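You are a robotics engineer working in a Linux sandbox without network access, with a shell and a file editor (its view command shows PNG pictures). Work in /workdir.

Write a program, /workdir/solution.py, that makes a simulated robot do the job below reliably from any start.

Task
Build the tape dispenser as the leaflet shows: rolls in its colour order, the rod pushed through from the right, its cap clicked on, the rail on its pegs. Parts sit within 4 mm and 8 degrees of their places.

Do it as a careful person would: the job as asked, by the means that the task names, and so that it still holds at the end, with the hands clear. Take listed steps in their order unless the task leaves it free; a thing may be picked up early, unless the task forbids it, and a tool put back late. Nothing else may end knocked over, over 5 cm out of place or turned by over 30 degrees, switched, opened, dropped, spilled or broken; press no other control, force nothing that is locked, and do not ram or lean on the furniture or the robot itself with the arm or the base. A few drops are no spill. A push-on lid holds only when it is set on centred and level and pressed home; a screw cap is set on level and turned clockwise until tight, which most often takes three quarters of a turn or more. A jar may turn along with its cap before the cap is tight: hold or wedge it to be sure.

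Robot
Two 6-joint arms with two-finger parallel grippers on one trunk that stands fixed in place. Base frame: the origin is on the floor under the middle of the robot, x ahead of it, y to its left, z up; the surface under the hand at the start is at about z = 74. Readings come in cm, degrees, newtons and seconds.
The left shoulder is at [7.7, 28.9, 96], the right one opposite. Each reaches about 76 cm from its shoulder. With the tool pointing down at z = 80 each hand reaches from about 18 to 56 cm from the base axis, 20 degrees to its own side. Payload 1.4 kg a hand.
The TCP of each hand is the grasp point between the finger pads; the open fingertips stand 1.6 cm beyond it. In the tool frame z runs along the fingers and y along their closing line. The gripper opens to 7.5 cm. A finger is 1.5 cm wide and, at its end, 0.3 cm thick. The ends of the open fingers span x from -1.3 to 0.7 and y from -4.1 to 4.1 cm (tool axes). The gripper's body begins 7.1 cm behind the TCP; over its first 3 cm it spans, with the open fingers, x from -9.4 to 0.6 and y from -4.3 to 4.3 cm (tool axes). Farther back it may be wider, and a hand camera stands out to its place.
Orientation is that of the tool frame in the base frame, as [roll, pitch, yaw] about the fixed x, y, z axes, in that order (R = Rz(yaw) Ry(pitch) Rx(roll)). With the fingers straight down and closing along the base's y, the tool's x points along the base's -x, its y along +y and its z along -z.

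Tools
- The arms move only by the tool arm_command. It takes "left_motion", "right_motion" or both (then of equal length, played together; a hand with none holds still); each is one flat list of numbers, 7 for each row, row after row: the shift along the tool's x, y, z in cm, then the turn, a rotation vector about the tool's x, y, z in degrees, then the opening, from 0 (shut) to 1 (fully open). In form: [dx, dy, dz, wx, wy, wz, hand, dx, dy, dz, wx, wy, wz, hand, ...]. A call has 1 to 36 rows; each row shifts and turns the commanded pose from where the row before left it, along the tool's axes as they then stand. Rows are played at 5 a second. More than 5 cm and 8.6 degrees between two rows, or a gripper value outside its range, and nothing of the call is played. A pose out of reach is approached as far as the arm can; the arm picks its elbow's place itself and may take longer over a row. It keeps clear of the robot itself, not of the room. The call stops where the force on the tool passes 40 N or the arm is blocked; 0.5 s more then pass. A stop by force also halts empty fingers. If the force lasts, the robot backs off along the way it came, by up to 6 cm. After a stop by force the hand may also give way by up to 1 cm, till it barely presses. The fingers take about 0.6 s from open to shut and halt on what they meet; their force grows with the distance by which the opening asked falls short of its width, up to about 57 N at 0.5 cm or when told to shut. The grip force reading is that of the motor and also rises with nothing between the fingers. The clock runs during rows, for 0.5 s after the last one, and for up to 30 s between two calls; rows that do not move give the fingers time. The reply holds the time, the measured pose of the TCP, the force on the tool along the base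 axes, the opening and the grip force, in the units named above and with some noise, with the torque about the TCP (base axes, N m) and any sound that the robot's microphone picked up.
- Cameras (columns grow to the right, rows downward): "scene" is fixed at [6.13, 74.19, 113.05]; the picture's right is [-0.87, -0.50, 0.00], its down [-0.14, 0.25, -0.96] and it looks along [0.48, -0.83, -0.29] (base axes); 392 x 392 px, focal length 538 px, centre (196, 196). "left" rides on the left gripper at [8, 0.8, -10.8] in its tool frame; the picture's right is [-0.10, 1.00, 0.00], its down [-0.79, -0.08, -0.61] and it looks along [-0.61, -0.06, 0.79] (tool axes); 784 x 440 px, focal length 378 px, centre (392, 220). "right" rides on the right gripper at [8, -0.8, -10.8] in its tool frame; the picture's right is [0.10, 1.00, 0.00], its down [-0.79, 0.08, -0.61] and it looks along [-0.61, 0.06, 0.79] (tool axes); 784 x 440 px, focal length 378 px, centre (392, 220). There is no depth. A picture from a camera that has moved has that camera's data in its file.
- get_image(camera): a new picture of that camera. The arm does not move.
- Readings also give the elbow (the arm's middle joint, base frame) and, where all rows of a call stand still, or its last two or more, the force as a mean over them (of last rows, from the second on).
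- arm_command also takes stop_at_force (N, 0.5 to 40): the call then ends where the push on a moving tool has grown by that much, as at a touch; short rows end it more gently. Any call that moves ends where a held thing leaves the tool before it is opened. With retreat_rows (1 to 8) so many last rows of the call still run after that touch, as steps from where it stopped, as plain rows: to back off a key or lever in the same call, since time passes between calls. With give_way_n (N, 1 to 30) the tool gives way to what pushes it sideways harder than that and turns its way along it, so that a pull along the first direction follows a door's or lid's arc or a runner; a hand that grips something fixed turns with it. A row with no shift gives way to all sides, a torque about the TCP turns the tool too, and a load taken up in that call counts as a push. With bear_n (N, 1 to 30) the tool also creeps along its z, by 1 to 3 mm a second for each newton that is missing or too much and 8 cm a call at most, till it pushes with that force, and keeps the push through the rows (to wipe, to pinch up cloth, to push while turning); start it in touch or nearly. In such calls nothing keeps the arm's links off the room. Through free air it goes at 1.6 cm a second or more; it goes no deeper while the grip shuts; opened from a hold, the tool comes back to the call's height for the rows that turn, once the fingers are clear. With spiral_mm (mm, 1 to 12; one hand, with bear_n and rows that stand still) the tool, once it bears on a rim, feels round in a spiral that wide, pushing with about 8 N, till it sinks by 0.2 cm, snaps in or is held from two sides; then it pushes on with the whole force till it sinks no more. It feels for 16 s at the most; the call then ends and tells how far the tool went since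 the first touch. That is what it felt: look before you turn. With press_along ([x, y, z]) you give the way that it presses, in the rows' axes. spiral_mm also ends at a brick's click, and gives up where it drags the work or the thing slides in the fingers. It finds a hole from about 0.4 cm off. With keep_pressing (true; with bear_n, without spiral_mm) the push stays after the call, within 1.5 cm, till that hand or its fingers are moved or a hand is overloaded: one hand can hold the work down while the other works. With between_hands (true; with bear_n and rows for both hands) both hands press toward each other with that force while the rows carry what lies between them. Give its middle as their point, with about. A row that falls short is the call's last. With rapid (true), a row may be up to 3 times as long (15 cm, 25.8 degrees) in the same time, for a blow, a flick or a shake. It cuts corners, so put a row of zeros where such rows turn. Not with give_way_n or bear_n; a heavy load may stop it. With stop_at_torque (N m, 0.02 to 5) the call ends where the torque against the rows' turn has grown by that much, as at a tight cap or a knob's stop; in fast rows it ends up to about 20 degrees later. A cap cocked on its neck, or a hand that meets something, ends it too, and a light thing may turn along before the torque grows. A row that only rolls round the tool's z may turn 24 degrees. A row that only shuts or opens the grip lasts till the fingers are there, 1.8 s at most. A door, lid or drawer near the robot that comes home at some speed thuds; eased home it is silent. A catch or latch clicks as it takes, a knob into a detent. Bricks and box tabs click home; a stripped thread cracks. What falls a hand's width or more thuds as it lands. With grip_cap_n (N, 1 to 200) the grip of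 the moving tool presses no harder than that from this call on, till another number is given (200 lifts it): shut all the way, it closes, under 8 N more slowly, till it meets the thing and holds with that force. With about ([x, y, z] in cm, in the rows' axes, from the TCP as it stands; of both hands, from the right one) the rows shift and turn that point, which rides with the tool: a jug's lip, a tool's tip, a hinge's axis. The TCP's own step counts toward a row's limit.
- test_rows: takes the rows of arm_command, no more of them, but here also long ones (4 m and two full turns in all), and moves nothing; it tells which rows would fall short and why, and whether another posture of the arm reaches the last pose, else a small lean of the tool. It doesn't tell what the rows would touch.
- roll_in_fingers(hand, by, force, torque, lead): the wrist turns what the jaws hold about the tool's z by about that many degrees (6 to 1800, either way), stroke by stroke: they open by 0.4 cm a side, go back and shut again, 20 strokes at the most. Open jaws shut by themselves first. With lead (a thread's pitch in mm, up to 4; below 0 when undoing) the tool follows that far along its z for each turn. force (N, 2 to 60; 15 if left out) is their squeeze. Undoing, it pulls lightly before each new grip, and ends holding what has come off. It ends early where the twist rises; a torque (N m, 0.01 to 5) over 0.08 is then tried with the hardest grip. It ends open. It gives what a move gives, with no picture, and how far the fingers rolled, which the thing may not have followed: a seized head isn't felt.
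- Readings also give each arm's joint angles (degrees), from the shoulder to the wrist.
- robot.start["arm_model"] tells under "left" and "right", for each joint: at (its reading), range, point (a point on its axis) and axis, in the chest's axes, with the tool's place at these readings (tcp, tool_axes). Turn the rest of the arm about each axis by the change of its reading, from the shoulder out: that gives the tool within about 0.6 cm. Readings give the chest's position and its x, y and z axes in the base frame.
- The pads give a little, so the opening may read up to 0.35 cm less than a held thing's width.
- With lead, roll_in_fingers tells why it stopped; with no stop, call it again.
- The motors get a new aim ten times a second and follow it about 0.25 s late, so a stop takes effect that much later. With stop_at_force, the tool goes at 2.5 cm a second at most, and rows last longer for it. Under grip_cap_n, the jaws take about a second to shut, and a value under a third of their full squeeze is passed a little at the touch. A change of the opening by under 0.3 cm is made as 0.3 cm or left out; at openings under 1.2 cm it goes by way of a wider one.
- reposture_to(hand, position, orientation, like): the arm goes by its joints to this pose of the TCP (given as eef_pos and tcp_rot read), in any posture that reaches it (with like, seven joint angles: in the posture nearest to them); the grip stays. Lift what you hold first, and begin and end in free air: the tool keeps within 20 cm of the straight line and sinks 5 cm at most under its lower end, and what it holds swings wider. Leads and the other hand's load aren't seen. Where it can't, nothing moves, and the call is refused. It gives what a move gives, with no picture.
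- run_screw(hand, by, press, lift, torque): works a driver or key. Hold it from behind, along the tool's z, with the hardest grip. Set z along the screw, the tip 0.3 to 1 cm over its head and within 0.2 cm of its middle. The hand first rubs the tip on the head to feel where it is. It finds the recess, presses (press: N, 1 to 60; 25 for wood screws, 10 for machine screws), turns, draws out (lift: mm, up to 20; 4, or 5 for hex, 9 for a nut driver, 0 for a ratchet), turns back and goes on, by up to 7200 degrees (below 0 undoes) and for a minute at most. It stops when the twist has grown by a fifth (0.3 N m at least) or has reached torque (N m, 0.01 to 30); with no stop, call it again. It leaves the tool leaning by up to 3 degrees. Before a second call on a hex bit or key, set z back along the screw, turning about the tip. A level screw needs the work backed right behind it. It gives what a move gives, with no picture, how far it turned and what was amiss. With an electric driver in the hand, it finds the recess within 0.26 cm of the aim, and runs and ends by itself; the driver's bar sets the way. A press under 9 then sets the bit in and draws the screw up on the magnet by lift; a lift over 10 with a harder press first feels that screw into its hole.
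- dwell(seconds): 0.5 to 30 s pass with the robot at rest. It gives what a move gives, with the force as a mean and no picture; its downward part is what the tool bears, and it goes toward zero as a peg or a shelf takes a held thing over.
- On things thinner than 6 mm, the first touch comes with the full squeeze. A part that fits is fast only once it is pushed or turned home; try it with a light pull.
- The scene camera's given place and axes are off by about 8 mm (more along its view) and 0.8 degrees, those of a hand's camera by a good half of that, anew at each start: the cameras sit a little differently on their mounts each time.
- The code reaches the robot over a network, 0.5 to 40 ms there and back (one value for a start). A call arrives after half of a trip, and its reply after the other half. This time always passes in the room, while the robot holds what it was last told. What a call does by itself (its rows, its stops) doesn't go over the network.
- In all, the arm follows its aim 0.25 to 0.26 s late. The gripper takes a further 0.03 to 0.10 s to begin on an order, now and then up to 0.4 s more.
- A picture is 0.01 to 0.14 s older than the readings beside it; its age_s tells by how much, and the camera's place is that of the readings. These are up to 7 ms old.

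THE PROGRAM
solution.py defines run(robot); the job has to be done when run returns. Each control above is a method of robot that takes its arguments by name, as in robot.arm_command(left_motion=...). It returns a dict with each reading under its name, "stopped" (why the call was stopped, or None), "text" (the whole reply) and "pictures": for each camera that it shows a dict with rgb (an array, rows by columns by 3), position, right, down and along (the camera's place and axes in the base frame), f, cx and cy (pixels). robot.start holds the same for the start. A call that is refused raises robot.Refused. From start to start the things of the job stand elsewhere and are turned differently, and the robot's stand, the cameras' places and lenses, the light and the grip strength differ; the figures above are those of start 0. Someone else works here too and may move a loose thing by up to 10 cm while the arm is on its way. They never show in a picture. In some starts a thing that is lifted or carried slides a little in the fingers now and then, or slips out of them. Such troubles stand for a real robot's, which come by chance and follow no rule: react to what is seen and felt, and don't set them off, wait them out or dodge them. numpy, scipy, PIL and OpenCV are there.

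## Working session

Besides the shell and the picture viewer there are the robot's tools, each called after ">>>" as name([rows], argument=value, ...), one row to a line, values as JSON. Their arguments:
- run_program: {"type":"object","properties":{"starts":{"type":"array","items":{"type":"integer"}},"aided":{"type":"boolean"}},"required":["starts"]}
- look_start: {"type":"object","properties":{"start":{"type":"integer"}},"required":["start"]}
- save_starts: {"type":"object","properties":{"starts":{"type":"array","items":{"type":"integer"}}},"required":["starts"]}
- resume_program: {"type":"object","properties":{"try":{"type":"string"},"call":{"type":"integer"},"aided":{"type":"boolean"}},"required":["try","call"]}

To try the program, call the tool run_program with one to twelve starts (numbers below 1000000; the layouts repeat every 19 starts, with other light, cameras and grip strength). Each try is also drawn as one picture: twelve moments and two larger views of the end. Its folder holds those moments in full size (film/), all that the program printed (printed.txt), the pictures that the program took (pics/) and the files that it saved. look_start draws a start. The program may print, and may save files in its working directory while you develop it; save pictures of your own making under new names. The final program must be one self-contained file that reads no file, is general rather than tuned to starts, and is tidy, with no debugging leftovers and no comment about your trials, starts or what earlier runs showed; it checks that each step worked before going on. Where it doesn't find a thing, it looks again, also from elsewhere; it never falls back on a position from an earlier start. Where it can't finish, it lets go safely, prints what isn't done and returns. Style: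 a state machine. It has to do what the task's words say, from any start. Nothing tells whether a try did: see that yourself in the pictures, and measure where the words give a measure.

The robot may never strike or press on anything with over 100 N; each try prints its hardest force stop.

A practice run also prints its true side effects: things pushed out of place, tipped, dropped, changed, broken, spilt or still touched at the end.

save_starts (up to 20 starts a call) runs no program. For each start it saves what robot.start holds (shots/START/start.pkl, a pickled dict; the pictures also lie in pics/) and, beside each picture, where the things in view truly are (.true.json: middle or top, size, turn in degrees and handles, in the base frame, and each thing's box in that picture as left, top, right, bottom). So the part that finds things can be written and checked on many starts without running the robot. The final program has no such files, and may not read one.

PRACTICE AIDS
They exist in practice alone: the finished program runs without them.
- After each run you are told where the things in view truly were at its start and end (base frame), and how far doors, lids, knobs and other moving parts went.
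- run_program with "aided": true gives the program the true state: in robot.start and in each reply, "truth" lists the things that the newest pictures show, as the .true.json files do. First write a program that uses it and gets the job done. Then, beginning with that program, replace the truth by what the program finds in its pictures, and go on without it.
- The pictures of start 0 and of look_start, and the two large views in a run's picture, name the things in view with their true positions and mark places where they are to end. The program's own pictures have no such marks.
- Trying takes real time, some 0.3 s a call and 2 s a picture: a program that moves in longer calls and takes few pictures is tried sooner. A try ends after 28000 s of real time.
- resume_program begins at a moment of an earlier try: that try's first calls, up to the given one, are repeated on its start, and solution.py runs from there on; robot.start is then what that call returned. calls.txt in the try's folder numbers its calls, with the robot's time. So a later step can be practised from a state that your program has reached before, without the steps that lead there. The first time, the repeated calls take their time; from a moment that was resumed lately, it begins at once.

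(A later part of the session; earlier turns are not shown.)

```bash
cd /workdir && cat src/a_head.py src/b_kin.py
```

```text
"""Builds the washi tape dispenser from its leaflet with two soft arms.

All lengths are in cm. Work is done in the frame of the blue board: origin in the middle of
its top, x away from the robot, y to the left. The board's printed grid gives the true pose
of a hand camera in every picture, and the parts are located by fitting their outlines.
"""
import collections
import itertools

import cv2
import numpy as np
from scipy.spatial import ConvexHull

EYE = np.eye(3)
X, Y, Z = EYE


np.set_printoptions(precision=2, suppress=True, linewidth=200)  #dev
LOG, KEEP, TRACE = [], [], []  #dev
def note(*a): LOG.append(" ".join("%.2f" % x if isinstance(x, float) else str(x) for x in a))  #dev
class Trouble(Exception):
    """A step did not work; the state machine looks again and decides what to do."""


# ---------------------------------------------------------------- geometry

def cross(a, b):
    return np.array([a[1] * b[2] - a[2] * b[1], a[2] * b[0] - a[0] * b[2], a[0] * b[1] - a[1] * b[0]])


def unit(v):
    return v / max(np.linalg.norm(v), 1e-12)


def turn(w):
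    """Rotation matrix of a rotation vector in radians."""
    return cv2.Rodrigues(np.asarray(w, float))[0]


def rotvec(R):
    w = np.array([R[2, 1] - R[1, 2], R[0, 2] - R[2, 0], R[1, 0] - R[0, 1]]) / 2
    s, c = np.linalg.norm(w), (np.trace(R) - 1) / 2
    if s < 1e-3 and c < 0:
        return cv2.Rodrigues(np.ascontiguousarray(R))[0].ravel()
    return w * (np.arctan2(s, c) / s if s > 1e-9 else 1.0)


def frame(R=EYE, p=(0, 0, 0)):
    T = np.eye(4)
    T[:3, :3], T[:3, 3] = R, p
    return T


def shift(x=0.0, y=0.0, z=0.0):
    return frame(p=(x, y, z))


def spin(axis, degrees):
    return frame(turn(np.asarray(axis) * np.radians(degrees)))


def flat(x, y, yaw, z=0.0):
    return shift(x, y, z) @ spin(Z, yaw)


def inverse(T):
    return frame(T[:3, :3].T, -T[:3, :3].T @ T[:3, 3])


def apply(T, points):
    return np.asarray(points, float) @ T[:3, :3].T + T[:3, 3]


def difference(A, B):
    """Shift and rotation vector, in the outer axes, that take pose A to pose B."""
    return np.concatenate([B[:3, 3] - A[:3, 3], rotvec(B[:3, :3] @ A[:3, :3].T)])


def nudge(T, d):
    return frame(turn(d[3:]) @ T[:3, :3], T[:3, 3] + d[:3])


def apart(A, B):
    """Distance in cm and angle in degrees between two poses."""
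    d = difference(A, B)
    return np.linalg.norm(d[:3]), np.degrees(np.linalg.norm(d[3:]))


def yaw_of(T):
    return np.degrees(np.arctan2(-T[0, 1], T[1, 1]))


def wrap(degrees, period=360.0):
    return (degrees + period / 2) % period - period / 2


def angle_about(axis, a, b):
    return np.arctan2(axis @ cross(a, b), a @ b - (a @ axis) * (b @ axis))


def square_up(M):
    u, _, v = np.linalg.svd(np.asarray(M, float))
    return u @ v


def box(x, y, z):
    return np.array(list(itertools.product(x, y, z)), float)


def ring(radius, y, count=24, centre=(0.0, 0.0)):
    """Points of a circle about an axis along y."""
    a = np.arange(count) * 2 * np.pi / count
    return np.c_[centre[0] + radius * np.cos(a), np.full(count, y), centre[1] + radius * np.sin(a)]


def drum(radius, y0, y1, count=24):
    return np.vstack([ring(radius, y0, count), ring(radius, y1, count)])


class Solid:
    """A convex body."""

    def __init__(self, points):
        points = np.asarray(points, float)
        hull = ConvexHull(points)
        self.points = points[hull.vertices]
        self.planes = np.unique(hull.equations.round(5), axis=0)
        self.centre = self.points.mean(0)
        self.radius = np.linalg.norm(self.points - self.centre, axis=1).max()
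        edges = [points[hull.simplices[i, k - 1]] - points[hull.simplices[i, k - 2]]
                 for i, row in enumerate(hull.neighbors) for k, j in enumerate(row)
                 if hull.equations[i, :3] @ hull.equations[j, :3] < 0.9999]
        directions = []
        for edge in map(unit, sorted(edges, key=lambda e: -e @ e)):
            if len(directions) < 6 and all(abs(edge @ d) < 0.999 for d in directions):
                directions.append(edge)
        self.directions = np.array(directions)

    def gap(self, other, pose):
        """Lower bound of the distance to another body at a pose in this one's frame; negative in overlap."""
        R = pose[:3, :3]
        crossed = np.cross(self.directions[:, None], other.directions @ R.T).reshape(-1, 3)
        lengths = np.linalg.norm(crossed, axis=1)
        points = apply(pose, other.points)
        axes = np.vstack([self.planes[:, :3], other.planes[:, :3] @ R.T, unit(points.mean(0) - self.centre),
                          crossed[lengths > 0.05] / lengths[lengths > 0.05, None]])
        mine, theirs = self.points @ axes.T, points @ axes.T
        return max((theirs.min(0) - mine.max(0)).max(), (mine.min(0) - theirs.max(0)).max())

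    def blocks(self, eye, points, margin):
        """Which of the sight lines from the eye to the points pass through the body."""
        height = self.planes[:, :3] @ eye + self.planes[:, 3] - margin
        rate = (points - eye) @ self.planes[:, :3].T
        t = -height / np.where(np.abs(rate) < 1e-9, 1e-9, rate)
        enter = np.where(rate < 0, t, 0).max(1)
        leave = np.where(rate >= 0, t, 1).min(1)
        return enter < leave


def clearance(these, those, enough=3.0):
    """The least distance between two lists of (solid, pose), or `enough` if it is more."""
    if not these or not those:
        return enough
    a, b = (np.array([[*apply(T, s.centre), s.radius] for s, T in group]) for group in (these, those))
    bounds = np.linalg.norm(a[:, None, :3] - b[:, :3], axis=2) - a[:, None, 3] - b[:, 3]
    least = enough
    for i, j in zip(*np.unravel_index(np.argsort(bounds, axis=None), bounds.shape)):
        if bounds[i, j] >= least:
            break
        relative = inverse(these[i][1]) @ those[j][1]
        for one, other, T in ((these[i][0], those[j][0], relative), (those[j][0], these[i][0], inverse(relative))):
            if (one.planes @ np.r_[apply(T, other.centre), 1]).max() - other.radius >= least:
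                break
        else:
            least = min(least, these[i][0].gap(those[j][0], relative))
    return least


# ---------------------------------------------------------------- arm model

JOINTS = [0, 1, 3, 4, 5, 6]


class Kinematics:
    """The arm as its motors know it, in the robot's base frame; angles in degrees."""

    def __init__(self, start, hand):
        model = start["arm_model"][hand]
        chest = frame(square_up(np.array(start["chest axes"]).T), start["chest position"])
        self.at = np.array(model["at"], float)[JOINTS]
        self.limits = np.array(model["range"], float)[JOINTS]
        self.points = apply(chest, model["point"])[JOINTS]
        self.axes = np.array([unit(chest[:3, :3] @ model["axis"][j]) for j in JOINTS])
        self.tool = chest @ frame(square_up(np.array(model["tool_axes"]).T), model["tcp"])
        point, axis = self.points[5], self.axes[5]
        self.wrist = point + axis * ((self.points[4] - point) @ axis)
        self.wrist_in_tool = apply(inverse(self.tool), self.wrist)

    def chain(self, q):
        """The tool's pose and a point and the axis of every joint."""
        R, t, points, axes = EYE, np.zeros(3), [], []
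        for point, axis, angle in zip(self.points, self.axes, np.radians(q - self.at)):
            points.append(R @ point + t)
            axes.append(R @ axis)
            R = R @ turn(axis * angle)
            t = points[-1] - R @ point
        return frame(R, t) @ self.tool, np.array(points), np.array(axes)

    def forward(self, q):
        return self.chain(q)[0]

    def jacobian(self, q):
        """Tool shift (cm) and turn (radians) for each degree of each joint."""
        T, points, axes = self.chain(q)
        return np.radians(np.vstack([np.cross(axes, T[:3, 3] - points).T, axes.T]))

    def inverse(self, T):
        """Joint angles with the elbow up, or None if the pose is too far."""
        p, (up, pitch, _, _, sway, roll) = self.points, self.axes
        wrist = apply(T, self.wrist_in_tool)
        swing = angle_about(up, self.wrist - p[0], wrist - p[0])
        back = turn(-up * swing)
        wrist = p[0] + back @ (wrist - p[0])
        D = back @ T[:3, :3] @ self.tool[:3, :3].T
        side = pitch @ cross(sway, roll)
        lean = (np.arcsin(np.clip(pitch @ D @ roll, -1, 1)) - np.arcsin(pitch @ roll)) * np.sign(side)
        leaned = turn(sway * lean)
        total = angle_about(pitch, leaned @ roll, D @ roll)
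        pitched = turn(pitch * total)
        twist = angle_about(roll, sway, (pitched @ leaned).T @ D @ sway)
        reach = wrist - pitched @ (self.wrist - p[3]) - p[1]
        upper, fore = p[2] - p[1], p[3] - p[2]
        bend = (reach @ reach - upper @ upper - fore @ fore) / (2 * np.linalg.norm(upper) * np.linalg.norm(fore))
        if abs(bend) > 1:
            return None
        rest = angle_about(pitch, upper, fore)
        elbow = np.sign(rest) * np.arccos(bend) - rest
        shoulder = angle_about(pitch, upper + turn(pitch * elbow) @ fore, reach)
        q = self.at + np.degrees([swing, shoulder, elbow, total - shoulder - elbow, lean, twist])
        middle = self.limits.mean(1)
        return middle + wrap(q - middle)


class Calibration:
    """Where the hand truly is for given motor angles, learnt from the camera's fixes on the board.

    Its unknowns are the joints' zero errors, their sag under gravity, their play and the
    board's place. What they leave unexplained at the newest fix is applied near that fix.
    """

    MEAN = np.array([0] * 6 + [0.0, 0.3, 0.4, 0.3, 0.3, 0.0] + [0.15] * 6 + [0] * 4, float)
    SPREAD = np.array([0.7, 1, 2, 2.5, 2.5, 4] + [0.01, 0.3, 0.4, 0.4, 0.4, 0.01] + [0.08] * 6 + [1.5, 1.5, 0.3, 2])
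    NOISE = np.array([0.12, 0.12, 0.1, 0.005, 0.005, 0.004])

    def __init__(self, kinematics, board):
        self.kin = kinematics
        self.value = self.MEAN.copy()
        self.value[18:21] = board
        self.cov = np.diag(self.SPREAD ** 2)
        self.anchor, self.rest = None, np.zeros(6)

    def gravity(self, q):
        T, points, axes = self.kin.chain(q)
        centres = [points[1:3].mean(0), points[2:4].mean(0), points[4], points[5] + 5 * T[:3, 2]]
        torque = np.zeros(6)
        for centre, mass, last in zip(centres, (1.0, 0.8, 0.5, 0.9), (1, 2, 3, 5)):
            arm = centre - points[:last + 1]
            torque[:last + 1] += 0.0981 * mass * (arm[:, 0] * axes[:last + 1, 1] - arm[:, 1] * axes[:last + 1, 0])
        return (torque - [0, 6, 4.7, 0.4, 0, 0]) * [1, 0.2, 1, 1, 1, 1]

    @staticmethod
    def board(value):
        return flat(value[18], value[19], value[21], value[20])

    @property
    def robot(self):
        """The robot's base frame in the board's frame."""
        return inverse(self.board(self.value))

    @staticmethod
    def offsets(value, gravity, side):
        return value[:6] + value[6:12] * gravity - value[12:18] * side

    def modelled(self, q, side, value=None, gravity=None):
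        value = self.value if value is None else value
        gravity = self.gravity(q) if gravity is None else gravity
        return inverse(self.board(value)) @ self.kin.forward(q + self.offsets(value, gravity, side))

    def local(self, T):
        if self.anchor is None:
            return np.zeros(6)
        far, angle = apart(self.anchor, T)
        return self.rest * np.exp(-(far / 20) ** 2 - (angle / 60) ** 2)

    def pose(self, q, side):
        T = self.modelled(q, side)
        return nudge(T, self.local(T))

    def joints(self, T, side=0.0):
        q = self.kin.inverse(self.board(self.value) @ nudge(T, -self.local(T)))
        return None if q is None else q - self.offsets(self.value, self.gravity(q), side)

    def linear(self, q, side):
        gravity = self.gravity(q)
        T = self.modelled(q, side, self.value, gravity)
        steps = np.eye(len(self.value)) * 0.01
        return T, np.array([difference(T, self.modelled(q, side, self.value + s, gravity)) for s in steps]).T / 0.01

    def misfit(self, q, side, poses):
        """Squared Mahalanobis distance of each of these true poses from the expected one."""
        T, H = self.linear(q, side)
        weight = np.linalg.inv(H @ self.cov @ H.T + np.diag((1.5 * self.NOISE) ** 2))
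        errors = np.array([difference(T, P) for P in poses])
        return np.einsum("ni,ij,nj->n", errors, weight, errors)

    def learn(self, q, side, true):
        before = self.value.copy()
        for _ in range(2):
            T, H = self.linear(q, side)
            gain = self.cov @ H.T @ np.linalg.inv(H @ self.cov @ H.T + np.diag(self.NOISE ** 2))
            self.value = before + gain @ (difference(T, true) + H @ (self.value - before))
        self.cov = self.cov - gain @ H @ self.cov
        self.cov = (self.cov + self.cov.T) / 2

    def pin(self, q, side, true):
        self.anchor, self.rest = true, difference(self.modelled(q, side), true)
```

```bash
cd /workdir && cat src/f_arm.py
```

```text
# ---------------------------------------------------------------- one arm

FRICTION = np.array([0.23, 0.65, 0.56, 0.35, 0.43, 0.45])   # degrees by which each joint trails its aim
PLAY = 0.15
BOARD_GUESS = (36.0, 0.0, 74.8)


def tool_axes(yaw=0.0, pitch=0.0, roll=0.0):
    """Fingers down with the camera on the near side, then leaned forward, sideways and turned."""
    return spin(Z, yaw) @ spin(X, roll) @ spin(Y, 180 - pitch)


def eased(count):
    return (1 - np.cos(np.pi * np.arange(1, count + 1) / count)) / 2


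class Lag:
    """By how many degrees each joint trails its aim: a bias from loads, and friction against its motion."""

    def __init__(self):
        self.value = np.c_[np.zeros(6), FRICTION]
        self.cov = np.tile(np.diag([0.5, 0.12]) ** 2, (6, 1, 1))

    def at(self, lead):
        return self.value[:, 0] + self.value[:, 1] * lead

    def lead(self, lag):
        return np.clip((lag - self.value[:, 0]) / self.value[:, 1], -1, 1)

    def doubt(self, bias, friction=0.0):
        self.cov = self.cov + np.diag([bias, friction]) ** 2

    def learn(self, lead, lag):
        """Takes in the lag of the joints that were sliding when a move ended."""
        H = np.c_[np.ones(6), lead]
        spread = np.einsum("jab,jb->ja", self.cov, H)
        gain = spread / ((H * spread).sum(1) + 0.04 ** 2)[:, None] * (np.abs(lead) == 1)[:, None]
        self.value = self.value + gain * (lag - self.at(lead))[:, None]
        self.value[:, 1] = np.clip(self.value[:, 1], 0.3 * FRICTION, 2.5 * FRICTION)
        self.cov = self.cov - gain[:, :, None] * spread[:, None, :]


def send(paths, **options):
    """Plays joint aims and openings on one arm or both; tells why the motion was cut short, if it was."""
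    arms = list(paths)
    for first in range(0, len(paths[arms[0]]), 36):
        motions = {arm.hand + "_motion": arm.rows(paths[arm][first:first + 36]) for arm in arms}
        reply = arms[0].robot.arm_command(**motions, **options)
        for arm in arms:
            arm.read(reply)
        for arm in arms: TRACE.append(dict(hand=arm.hand, aims=np.array([p[0] for p in paths[arm][first:first + 36]]), q=arm.q, bias=arm.lag.value.copy(), f=reply[arm.hand + "_wrist_force"], t=reply[arm.hand + "_ft_torque"], load=arm.load and arm.load.name, time=reply["time"], text=reply["text"], J=arm.kin.jacobian(arm.q)))  #dev
        if reply["stopped"] or "short" in reply["text"]:
            note("STOP", reply["stopped"], reply["text"][:200])  #dev
            for arm in arms:
                arm.resync()
            return reply["stopped"] or "fell short"
    return None


class Arm:
    """A hand with its camera. Poses are the true ones, in the board's frame."""

    def __init__(self, robot, hand):
        self.robot, self.hand, self.side = robot, hand, 1 if hand == "left" else -1
        self.kin = Kinematics(robot.start, hand)
        self.cal = Calibration(self.kin, BOARD_GUESS)
        self.q, self.slack, self.mount, self.lag = None, np.zeros(6), None, Lag()
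        self.load, self.hold, self.grasp = None, None, None
        self.read(robot.start)
        self.aim, self.opening = self.q, min(self.width, OPEN)

    def read(self, reply):
        roll, pitch, yaw = reply[self.hand + "_tcp_rot"]
        self.reading = shift(*reply[self.hand + "_eef_pos"]) @ spin(Z, yaw) @ spin(Y, pitch) @ spin(X, roll)
        rounded, q = np.array(reply[self.hand + "_joint angles"])[JOINTS], self.kin.inverse(self.reading)
        q = rounded if q is None or np.abs(q - rounded).max() > 3 else q
        if self.q is not None:
            self.slack = np.clip(self.slack + (q - self.q) / PLAY, -1, 1)
        self.q, self.reply = q, reply
        self.width, self.squeeze = reply[self.hand + "_gripper_width"], reply[self.hand + "_grip_force"]

    def resync(self):
        self.aim = self.q + self.lag.at(0)
        self.lag.doubt(0.5)

    @property
    def pose(self):
        return self.cal.pose(self.q, self.slack)

    def joints(self, pose):
        """Motor angles for a pose, or None if it is not well within reach."""
        q = self.cal.joints(pose)
        if q is None or q[2] < 18 or (q < self.kin.limits[:, 0] + 3).any() or (q > self.kin.limits[:, 1] - 3).any():
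            return None
        return q

    def strain(self, q):
        """How awkward a posture is: 0 when easy, about 1 near a limit."""
        room = np.minimum(q - self.kin.limits[:, 0], self.kin.limits[:, 1] - q)
        return (np.maximum(1 - room / 20, 0) ** 2).sum() + max((55 - q[2]) / 37, 0) ** 2

    def solids(self, q=None, width=None):
        """The hand and the forearm."""
        q = self.q if q is None else q
        tool, points, axes = self.kin.chain(q)
        along = unit(points[3] - points[2])
        forearm = inverse(tool) @ frame(np.array([along, axes[2], cross(along, axes[2])]).T, points[3])
        pose = self.cal.pose(q, self.slack)
        return hand_solids(pose, self.width if width is None else width) + [(FOREARM, pose @ forearm)]

    def rows(self, path):
        numbers = []
        for aim, opening in path:
            step = inverse(self.kin.forward(self.aim)) @ self.kin.forward(aim)
            numbers += [*step[:3, 3], *np.degrees(rotvec(step[:3, :3])), min(max(opening / OPEN, 0), 1)]
            self.aim, self.opening = aim, opening
        return [float(n) for n in numbers]

    def play(self, aims, opening=None, **options):
        opening = self.opening if opening is None else opening
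        return send({self: [(aim, opening) for aim in aims]}, **options)

    def led(self, path, lead=None):
        """Aims that run ahead of a joint path by as much as each joint trails, and the joints' last directions."""
        lead, aims = self.lag.lead(self.aim - self.q) if lead is None else lead, []
        for before, q in zip([self.q, *path], path):
            lead = np.clip(lead + (q - before) / 0.08, -1, 1)
            aims.append(q + self.lag.at(lead))
        return aims, lead

    def follow(self, path, opening=None, free=True, lead=None, **options):
        """Moves along a joint path and comes to rest. A move in free air teaches the lag."""
        start, (aims, lead) = self.q, self.led(path, lead)
        stopped = self.play(aims + aims[-1:] * 2, opening, **options)
        way = np.abs(self.q - start).max()
        self.lag.doubt(min(0.02 + 0.02 * way, 0.4), min(0.005 + 0.003 * way, 0.06))
        if free and not stopped:
            stuck = (np.abs(self.q - start) < 0.02) & (np.abs(path[-1] - start) > 0.02)
            driven = np.abs(np.diff([start, *path], axis=0)).sum(0) > 0.02
            self.lag.learn(lead * driven, self.aim - self.q + 0.08 * lead * stuck)
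        return stopped

    def swing(self, *goals, opening=None, speed=16.0):
        """Moves every joint evenly to its goal, from one posture to the next."""
        path = []
        for start, goal in zip((self.q, *goals), goals):
            poses = [self.kin.forward(start + s * (goal - start)) for s in np.linspace(0, 1, 7)]
            far, angle = 6 * np.max([apart(a, b) for a, b in zip(poses, poses[1:])], axis=0)
            path += [start + s * (goal - start) for s in eased(int(np.pi / 2 * max(far * 5 / speed, angle / 7)) + 2)]
        return self.follow(path, opening)

    def through(self, poses):
        """The joint path through poses, of which the first is about the present one."""
        path = [self.cal.joints(pose, self.slack) for pose in poses]
        if any(q is None for q in path):
            raise Trouble("a move is out of reach")
        return [q + (self.q - path[0]) * s for q, s in zip(path, np.linspace(1, 0, len(path)))][1:]

    def straight(self, goal, speed=4.0):
        here = self.pose
        way, (far, angle) = difference(here, goal), apart(here, goal)
        return self.through([nudge(here, s * way) for s in np.linspace(0, 1, int(max(far * 5 / speed, angle / 4)) + 2)])

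    def line(self, goal, speed=4.0, opening=None, **options):
        return self.follow(self.straight(goal, speed), opening, **options)

    def trim(self, goal, tolerance=0.1):
        """Creeps up to a pose, moving only the joints that are off."""
        levers = np.maximum(np.linalg.norm(self.kin.jacobian(self.q)[:3], axis=0), np.radians(10))
        for _ in range(5):
            far, angle = apart(self.pose, goal)
            note("  trim", far, angle)  #dev
            if far < tolerance and angle < 6 * tolerance:
                return
            if far > 1:
                self.line(goal)
                continue
            step = self.straight(goal)[-1] - self.q
            off = np.abs(step) * levers > tolerance / 3
            step = off * (self.cal.joints(goal, np.where(off, np.sign(step), self.slack)) - self.q)
            lead = np.where(off, np.sign(step), self.lag.lead(self.aim - self.q))
            self.follow([self.q + step / 2, self.q + step], lead=lead)

    def grip(self, opening, force=200):
        self.play([self.aim], opening, grip_cap_n=force)

    def picture(self):
        view = View(self.robot.get_image(camera=self.hand)["pictures"][self.hand])
        if self.mount is None:
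            self.find_mount(view)
        return view

    def find_mount(self, view):
        """Where the camera truly sits on the hand, from the outline of the open fingers."""
        view.pose = inverse(self.reading) @ view.given
        fit = Fit(finger_outline(self.width), np.eye(4), [0.45] * 3 + [0.4] * 3, [view])
        if fit.support > 0.8:
            self.mount = inverse(fit.pose) @ view.pose

    def look(self, free=True):
        """A picture with the camera's true pose. In free air it also teaches the calibration."""
        view, back = self.picture(), inverse(self.mount)
        view.stand(self.pose, self.mount, self.width)
        fix = grid_fix(view, view.pose)
        if fix is not None:
            fix = self.whole_cells(view, fix)
        if fix is not None:
            view.stand(fix @ back, self.mount, self.width)
            view.fixed = True
            if free:
                self.cal.learn(self.q, self.slack, view.tool)
            self.cal.pin(self.q, self.slack, view.tool)
        return view

    def whole_cells(self, view, fix):
        """Settles which grid cells are in view, by the calibration and by the board's rims."""
        cells = [None, None]
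        for _ in range(2 if self.cal.anchor is not None else 0):
            steps = [range(-2, 3) if cell is None else [cell] for cell in cells]
            options = [shift(GRID * i, GRID * j) @ fix for i, j in itertools.product(*steps)]
            misfit = self.cal.misfit(self.q, self.slack, [T @ inverse(self.mount) for T in options])
            best, second = np.sort([*misfit, np.inf])[:2]
            if best < 60 and second > 2 * best + 10:
                return options[misfit.argmin()]
            cells = edge_cells(view, fix)
        cells = edge_cells(view, fix)
        return None if None in cells else shift(GRID * cells[0], GRID * cells[1]) @ fix
```

```bash
cd /workdir && cat src/c_view.py src/d_fit.py
```

```text
# ---------------------------------------------------------------- pictures

GRID = 2.0
BOARD = np.array([17.0, 43.0])
MAT_COLOUR = np.array([101.0, 120.0, 158.0])


def sample(image, uv):
    """Bilinear samples at pixel coordinates; zero outside the picture."""
    points = (uv.reshape(-1, 2) - 0.5).clip(-9999, 9999).astype(np.float32)
    padded = np.zeros((-(-max(len(points), 1) // 1000) * 1000, 2), np.float32)
    padded[:len(points)] = points
    out = cv2.remap(image, padded.reshape(-1, 1000, 2), None, cv2.INTER_LINEAR, borderValue=0)
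    return out.reshape((-1,) + image.shape[2:])[:len(points)].reshape(uv.shape[:-1] + image.shape[2:])


def ramp(value, low, high):
    return np.clip((value - low) / (high - low), 0, 1)


def square(size):
    return np.ones((size, size), np.uint8)


class View:
    """One picture of a hand camera, with the camera's pose and the fingers in front of it."""

    def __init__(self, picture):
        self.raw = np.asarray(picture["rgb"])[..., :3].astype(np.float32)
        self.f, self.centre = picture["f"], np.array([picture["cx"], picture["cy"]])
        self.size = np.array(self.raw.shape[1::-1])
        self.given = frame(square_up(np.array([picture[k] for k in ("right", "down", "along")]).T), picture["position"])
        self.pose, self.fixed, self.fingers, self.tool = None, False, [], None
        self.rgb = self.balanced()
        smooth = np.log(cv2.GaussianBlur(self.rgb, (0, 0), 1.0) + 8)
        self.warm = smooth[..., 0] - smooth[..., 2]
        self.tint = smooth[..., 0] + smooth[..., 2] - 2 * smooth[..., 1]
        self.hue, self.chroma = np.degrees(np.arctan2(self.tint, self.warm)), np.hypot(self.tint, self.warm)
        self.light = smooth[..., 1] - np.log(MAT_COLOUR[1] + 8)
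        self.maps = {}

    def stand(self, tool, mount, width):
        """Sets the pose of the hand that took the picture."""
        self.tool, self.pose = tool, tool @ mount
        self.fingers = finger_solids(tool, width) + [(PALM, tool)]

    def balanced(self):
        """The picture scaled so that the mat has about its standard colour."""
        small = cv2.GaussianBlur(self.raw, (0, 0), 2)[::4, ::4] + 4
        r, g, b = cv2.split(small)
        mat = (b > 1.33 * r) & (b > 1.15 * g) & (g > r) & (g < 1.4 * r) & (b > 80)
        if mat.sum() < 300:
            return self.raw
        gain = (MAT_COLOUR + 4) / np.median(small[mat], axis=0)
        return self.raw * (gain[1] * (gain / gain[1]) ** 0.6).astype(np.float32)

    def map(self, colour):
        """How much each pixel looks like that material, from 0 to 1."""
        if colour not in self.maps:
            self.maps[colour] = COLOURS[colour](self).astype(np.float32)
        return self.maps[colour]

    def hued(self, low, high, chroma):
        half = (high - low) / 2
        return (1 - ramp(np.abs(wrap(self.hue - low - half)), half - 3, half + 3)) * ramp(self.chroma, 0.8 * chroma, 1.2 * chroma)

    def rays(self, uv):
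        return np.c_[(uv - self.centre) / self.f, np.ones(len(uv))]

    def project(self, points, pose=None):
        local = apply(inverse(self.pose if pose is None else pose), points)
        return self.centre + self.f * local[..., :2] / np.maximum(local[..., 2:], 0.5)

    def inside(self, uv, border=2):
        return ((uv > border) & (uv < self.size - border)).all(-1)

    def onto(self, uv, z, pose=None):
        """Where the sight lines of these pixels meet the level z."""
        pose = self.pose if pose is None else pose
        rays = self.rays(uv) @ pose[:3, :3].T
        return pose[:3, 3] + rays * ((z - pose[2, 3]) / np.minimum(rays[:, 2], -1e-3))[:, None]

    def clear(self):
        """The pixels that the hands do not cover."""
        if "clear" not in self.maps:
            mask = np.ones(self.raw.shape[:2], np.uint8)
            for solid, T in self.fingers:
                points = apply(T, solid.points)
                if apply(inverse(self.pose), points)[:, 2].max() > 2:
                    cv2.fillConvexPoly(mask, cv2.convexHull(self.project(points).clip(-9999, 9999).astype(np.int32)), 0)
            self.maps["clear"] = cv2.erode(mask, square(11)).astype(np.float32)
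        return self.maps["clear"]

    def hidden(self, points, others=(), margin=0.12, fingers=True):
        """Which points lie behind the fingers or behind one of the (solid, pose) pairs."""
        eye, out = self.pose[:3, 3], np.zeros(len(points), bool)
        rays = points - eye
        rays = rays / np.linalg.norm(rays, axis=1, keepdims=True)
        for solid, T in itertools.chain(self.fingers if fingers else (), others):
            middle = apply(T, solid.centre) - eye
            close = middle @ middle - np.maximum(rays @ middle, 0) ** 2 < (solid.radius + 3 * abs(margin)) ** 2
            if close.any():
                back = inverse(T)
                out[close] |= solid.blocks(apply(back, eye), apply(back, points[close]), margin)
        return out


def band(value, low, high, soft):
    return ramp(value, low - soft, low + soft) * (1 - ramp(value, high - soft, high + soft))


COLOURS = {
    "mat": lambda v: v.hued(143, 179, 0.24) * (1 - ramp(v.chroma, 0.6, 0.7)) * ramp(v.light, -1.3, -1.0),
    "white": lambda v: band(v.warm, -0.17, 0.24, 0.05) * band(v.tint, -0.17, 0.14, 0.04) * ramp(v.light, -0.6, -0.3),
    "wood": lambda v: np.maximum(v.hued(-22, 20, 0.25), v.hued(-50, 20, 0.13) * ramp(v.raw[..., 0], 240, 250)),
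    "glare": lambda v: ramp(v.light, 0.3, 0.5) * (1 - ramp(v.chroma, 0.15, 0.3)),
    "dark": lambda v: band(v.warm, -0.33, 0.33, 0.05) * (1 - ramp(v.light, 0.0, 0.25)),
    "red": lambda v: v.hued(26, 56, 0.42),
    "pink": lambda v: v.hued(56, 93, 0.17),
    "purple": lambda v: v.hued(95, 136, 0.24),
    "blue": lambda v: np.maximum(v.hued(180, 228, 0.2), v.hued(162, 200, 0.62)),
    "green": lambda v: v.hued(234, 292, 0.22),
    "yellow": lambda v: v.hued(298, 338, 0.2),
}


def grid_points(view):
    """Sub-pixel points on the mat's thin bright lines, with the lines' normals."""
    mat = cv2.morphologyEx((view.map("mat") > 0.5).astype(np.uint8), cv2.MORPH_CLOSE, square(3))
    mat = cv2.erode(mat, square(7), borderValue=0) > 0
    if mat.sum() < 2000:
        return np.zeros((0, 2)), np.zeros((0, 2))
    grey = cv2.GaussianBlur(np.log(view.raw[..., :2].sum(2) + 30), (0, 0), 1.1)
    gx, gy = (cv2.Sobel(grey, cv2.CV_32F, i, 1 - i) / 8 for i in (1, 0))
    xx, xy, yy = (cv2.Sobel(grey, cv2.CV_32F, i, 2 - i) / 4 for i in (2, 1, 0))
    angle = np.arctan2(cv2.GaussianBlur(2 * gx * gy, (0, 0), 3), cv2.GaussianBlur(gx * gx - gy * gy, (0, 0), 3)) / 2
    nx, ny = np.cos(angle), np.sin(angle)
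    crest = -(xx * nx * nx + 2 * xy * nx * ny + yy * ny * ny)
    offset = (gx * nx + gy * ny) / np.maximum(crest, 1e-6)
    on = mat & (crest > max(2.6 * np.median(np.abs((xx - yy)[mat])), 0.002)) & (np.abs(offset) < 0.6)
    rows, columns = np.nonzero(on)
    normals = np.c_[nx[on], ny[on]]
    return np.c_[columns, rows] + 0.5 + normals * offset[on][:, None], normals


def grid_fix(view, guess):
    """The camera's pose from the grid, true up to whole cells; None if the grid is not clear."""
    uv, normals = grid_points(view)
    if len(uv) < 200:
        return None
    R, t, rays = guess[:3, :3], guess[:3, 3], view.rays(uv)
    planes = np.cross(rays, np.c_[-normals[:, 1], normals[:, 0], np.zeros(len(uv))])
    planes /= np.linalg.norm(planes, axis=1, keepdims=True)
    for scale in (0.2, 0.15, 0.1, 0.07, 0.05):
        turned = planes @ R.T
        along = np.abs(turned[:, :2]).argmin(1)
        error, J = turned[np.arange(len(uv)), along], np.cross(turned, EYE[along])[:, 2]
        weighted = J / (1 + (error / scale) ** 2) ** 2
        R = turn(-Z * (weighted @ error) / (weighted @ J + 0.3)) @ R
    keep = (np.abs(error) < 0.17) & (rays @ R[2] < -0.3 * np.linalg.norm(rays, axis=1))
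    rays, across = rays[keep], 1 - along[keep]
    if min((across == 0).sum(), (across == 1).sum()) < 50:
        return None
    index = np.arange(len(rays))
    few = np.concatenate([index[across == k][::max(1, (across == k).sum() // 350)] for k in (0, 1)])
    heights = t[2] + np.arange(-2.5, 2.51, 0.1)

    def regularity(rotation):
        d = rays[few] @ rotation.T
        waves = np.exp(-2j * np.pi / GRID * heights[:, None] * d[np.arange(len(few)), across[few]] / d[:, 2])
        sums = np.array([waves[:, across[few] == k].mean(1) for k in (0, 1)])
        i = np.abs(sums).sum(0).argmax()
        return np.abs(sums[:, i]).sum(), rotation, heights[i], -np.angle(sums[:, i]) * GRID / 2 / np.pi

    def most_regular(rotations):
        return max(map(regularity, rotations), key=lambda result: result[0])

    for tilts in ((0,), np.arange(-4, 5) * 0.026):
        best = most_regular(turn([a, b, 0]) @ R for a in tilts for b in tilts)
        for step in (0.02, 0.01, 0.005):
            for _ in range(4):
                tried = most_regular(turn(s * step * a) @ best[1] for a in EYE for s in (1, -1))
                if tried[0] <= best[0]:
                    break
                best = tried
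        if best[0] > 1.7:
            break
    _, R, height, phase = best
    t = np.r_[phase + GRID * np.round((t[:2] - phase) / GRID), height]
    for scale in (5, 4, 3, 2, 1.5, 1, 0.7, 0.5, 0.5):
        d = rays @ R.T
        on_line = t - d * (t[2] / d[:, 2])[:, None]
        on_line[index, across] = np.round(on_line[index, across] / GRID) * GRID
        direction = EYE[1 - across]
        planes = np.cross(on_line - t, direction)
        pixels = view.f / np.linalg.norm((planes @ R)[:, :2], axis=1)
        error = (planes * d).sum(1) * pixels
        J = np.c_[-np.cross(direction, d), np.cross(d, planes)] * pixels[:, None]
        weighted = J.T / (1 + (error / scale) ** 2) ** 2
        information = weighted @ J + np.diag([1, 1, 1, 100, 100, 100])
        step = -np.linalg.solve(information, weighted @ error)
        t, R = t + step[:3], turn(step[3:]) @ R
    good = np.abs(error) < 1
    clear = min(good[across == k].mean() for k in (0, 1)) > 0.6
    if not clear or np.sqrt(np.diag(np.linalg.inv(information))[:3].max()) > 0.1:
        return None
    return frame(R, t)


def edge_cells(view, pose):
    """By how many cells the pose is off along x and along y, where a rim of the board shows it."""
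    mat = cv2.morphologyEx(view.map("mat"), cv2.MORPH_CLOSE, square(3)) * view.clear()
    table = ramp(view.warm, -0.1, 0.1) * view.clear()
    _, labels, stats, _ = cv2.connectedComponentsWithStats((cv2.erode(mat, square(7)) > 0.5).astype(np.uint8))
    u, v = np.meshgrid(np.arange(4, view.size[0], 8), np.arange(4, view.size[1], 8))
    solid = (labels[v, u] > 0) & (stats[labels[v, u], 4] > 2500)
    ground = view.onto(np.c_[u[solid], v[solid]], 0, pose)
    ground = ground[np.linalg.norm(ground - pose[:3, 3], axis=1) < 3 * pose[2, 3]]
    cells = [None, None]
    for k in (0, 1) if len(ground) > 50 else ():
        best = 8.0
        run = np.arange(ground[:, 1 - k].min(), ground[:, 1 - k].max(), 0.5)
        for sign in (1, -1):
            outer = np.sort(sign * ground[:, k])[-4]
            for rim in 1 + GRID * (np.floor((outer - 1) / GRID) + np.arange(3)):
                points = np.zeros((3, len(run), 3))
                points[..., 1 - k], points[..., k] = run, sign * (rim + np.array([[-0.45], [0.45], [1.5]]))
                uv = view.project(points, pose)
                length = 0.5 * (sample(mat, uv[0]) * (1 - sample(mat, uv[1])) * sample(table, uv[2]) > 0.5).sum()
                if length > best:
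                    best, cells[k] = length, int(round(sign * (BOARD[k] - rim) / GRID))
    return cells


# ---------------------------------------------------------------- fitting outlines

def along_path(points, spacing):
    """Evenly spaced points of a polyline, with its direction at each."""
    points = np.asarray(points, float)
    steps = np.diff(points, axis=0)
    lengths = np.maximum(np.linalg.norm(steps, axis=1), 1e-9)
    ends = np.cumsum(lengths)
    count = max(int(ends[-1] / spacing), 1)
    at = (np.arange(count) + 0.5) * ends[-1] / count
    i = np.searchsorted(ends, at)
    directions = steps[i] / lengths[i, None]
    return points[i + 1] - directions * (ends[i] - at)[:, None], directions


def closed(points):
    return np.vstack([points, points[:1]])


class Shape:
    """A rigid part: convex bodies, and borders of its faces that show as edges.

    A border is a polyline and its face's normal; the face lies to the left of it. The colour
    is one for all, or one for each outlined body.
    """

    def __init__(self, colour, bodies, outlined=(), borders=(), spacing=0.3):
        self.colours, self.spacing = (colour,) if isinstance(colour, str) else colour, spacing
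        self.solids = [Solid(points) for points in bodies]
        self.outlined = [self.solids[i] for i in outlined]
        self.points = np.vstack([solid.points for solid in self.solids])
        self.borders = np.zeros((0, 4, 3))
        for path, normal in borders:
            points, directions = along_path(path, spacing)
            normals = np.tile(np.asarray(normal, float), (len(points), 1))
            self.borders = np.vstack([self.borders, np.stack([points, directions, np.cross(normals, directions), normals], 1)])

    def at(self, pose):
        return [(solid, pose) for solid in self.solids]

    def edges(self, view, pose, others):
        """Visible edge points in the part's frame, their outward picture normals, and their body (-1 on borders)."""
        eye = apply(inverse(pose), view.pose[:3, 3])
        sight = eye - self.borders[:, 0]
        facing = (sight * self.borders[:, 3]).sum(1) > 0.15 * np.linalg.norm(sight, axis=1)
        rows = [self.borders[facing, :3]]
        for solid in self.outlined:
            hull = cv2.convexHull(view.project(apply(pose, solid.points)).astype(np.float32), returnPoints=False).ravel()
            points, directions = along_path(closed(solid.points[hull]), self.spacing)
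            rows.append(np.stack([points, directions, solid.centre - points], 1))
        points, directions, inward = np.vstack(rows).transpose(1, 0, 2)
        body = np.repeat(np.arange(len(rows)) - 1, [len(row) for row in rows])
        uv, ahead, within = (view.project(apply(pose, points + 0.01 * d)) for d in (0, directions, inward))
        normals = (ahead - uv)[:, ::-1] * [1, -1]
        normals /= np.maximum(np.linalg.norm(normals, axis=1, keepdims=True), 1e-9)
        normals *= -np.sign(((within - uv) * normals).sum(1, keepdims=True))
        keep = view.inside(uv, 6) & (apply(inverse(view.pose) @ pose, points)[:, 2] > 2)
        if keep.any():
            world = apply(pose, points[keep])
            keep[keep] = ~view.hidden(world, others) & ~view.hidden(world, self.at(pose), -0.03, fingers=False)
        return points[keep], normals[keep], body[keep]


def edge_candidates(view, colours, uv, normals, body, reach):
    """Offsets along the normals at which the picture has an edge of that material, and their scores."""
    t = np.arange(-reach - 4, reach + 5)
    line = uv[:, None] + t[:, None] * normals[:, None]
    beside = 1.2 * normals[:, None, ::-1] * [1, -1]
    rgb = sum(sample(view.rgb, line + k * beside) for k in (-1, 0, 1)) / 3
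    material = np.choose(body.clip(0, len(colours) - 1)[:, None], [sample(view.map(c), line) for c in colours])
    material = np.maximum(material, 0.25 * sample(view.map("glare"), line))

    def moved(values, *offsets):
        return sum(values[:, 4 + k:len(t) - 4 + k] for k in offsets) / len(offsets)

    slope = np.zeros(rgb.shape[:2])
    slope[:, 1:-1] = np.linalg.norm(rgb[:, 2:] - rgb[:, :-2], axis=2)
    before, here, after = (moved(slope, k) for k in (-1, 0, 1))
    step = np.linalg.norm(moved(rgb, 2, 3) - moved(rgb, -2, -3), axis=2)
    contrast = np.minimum(2 * here, step) / (moved(rgb, 0).mean(2) + 40)
    score = contrast ** 2 / (contrast ** 2 + 0.2 ** 2) * (0.15 + 0.85 * moved(material, -3, -4))
    score *= 1 - 0.5 * (body >= 0)[:, None] * moved(material, 3, 4)
    score *= (here >= before) & (here > after) & view.inside(line[:, 4:-4], 5)
    return t[4:-4] + 0.5 * (after - before) / np.maximum(2 * here - before - after, 1e-6).clip(np.abs(after - before)), score


class Fit:
    """The pose at which a shape's edges match the pictures best, near an expected pose.

    The spread holds the expected error along (cm) and about (degrees) the shape's own axes.
    """

    def __init__(self, shape, expected, spread, views, others=()):
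        self.shape, self.views, self.others, self.expected = shape, views, others, expected
        self.scale = np.r_[spread[:3], np.radians(spread[3:])]
        self.pose, self.state = expected, np.zeros(6)
        self.support, self.count, self.error = 0.0, 0, np.asarray(spread, float)
        if self.measure(None):
            self.guess()
            self.refine((3, 2))
        if self.measure(6):
            self.refine((2, 1.3, 1))
        if self.measure(4):
            self.refine((1, 0.8, 0.8))
            self.judge()

    def measure(self, reach):
        found = []
        for view in self.views:
            points, normals, body = self.shape.edges(view, self.pose, self.others)
            if len(points):
                T = inverse(view.pose) @ self.pose
                local = apply(T, points)
                pull = np.c_[normals, -(normals * local[:, :2]).sum(1) / local[:, 2]] * view.f / local[:, 2:] @ T[:3, :3]
                J = np.c_[pull, np.cross(points, pull)] * self.scale
                found.append((view, view.project(apply(self.pose, points)), normals, body, J))
        if sum(len(f[1]) for f in found) < 8:
            return False
        self.J, self.step = np.vstack([f[4] for f in found]), np.zeros(6)
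        self.reach = reach or int(np.clip(2.5 * np.percentile(np.linalg.norm(self.J, axis=1), 80), 6, 45))
        candidates = [edge_candidates(f[0], self.shape.colours, *f[1:4], self.reach) for f in found]
        self.offsets, self.scores = (np.vstack(c) for c in zip(*candidates))
        return True

    def guess(self):
        """Random search over the whole spread, narrowing round the best matches."""
        random, few = np.random.default_rng(0), slice(None, None, 1 + len(self.J) // 250)
        J, scores, rows = self.J[few], self.scores[few], np.arange(len(self.J[few]))
        best, width = np.zeros((1, 6)), 1.2
        for blur in (self.reach / 7, self.reach / 12, self.reach / 20, 0):
            blur = max(blur, 1.2)
            shifts = np.arange(-int(2.5 * blur), int(2.5 * blur) + 1)
            padded = np.pad(scores, ((0, 0), (len(shifts), len(shifts))))
            profile = np.max([np.roll(padded, k, 1) * np.exp(-0.5 * (k / blur) ** 2) for k in shifts], axis=0)
            tried = np.vstack([best, best[random.integers(len(best), size=1500)] + width * random.normal(size=(1500, 6))])
            tried *= self.scale > 0
            columns = np.rint(tried @ J.T + self.reach + len(shifts)).astype(int).clip(0, profile.shape[1] - 1)
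            merit = profile[rows, columns].mean(1) - 0.006 * (tried ** 2).sum(1)
            best, width = tried[np.argsort(-merit)[:12]], width / 2.5
        self.step = best[0]

    def matches(self, width):
        misses = self.offsets - (self.J @ self.step)[:, None]
        value = self.scores * np.exp(-0.5 * (misses / width) ** 2)
        rows, best = np.arange(len(value)), value.argmax(1)
        return self.offsets[rows, best], value[rows, best]

    def refine(self, widths):
        for width in widths:
            targets, weights = self.matches(width)
            weighted = self.J.T * weights * 0.5
            self.information = weighted @ self.J + np.eye(6)
            self.step = np.linalg.solve(self.information, weighted @ targets - self.state)
        move = self.step * self.scale
        self.pose, self.state = self.pose @ frame(turn(move[3:]), move[:3]), self.state + self.step

    def judge(self):
        self.count, self.support = len(self.J), float((self.matches(1.2)[1] > 0.2).mean())
        error = np.sqrt(np.diag(np.linalg.inv(self.information))) * self.scale
        self.error = np.r_[error[:3], np.degrees(error[3:])]
```

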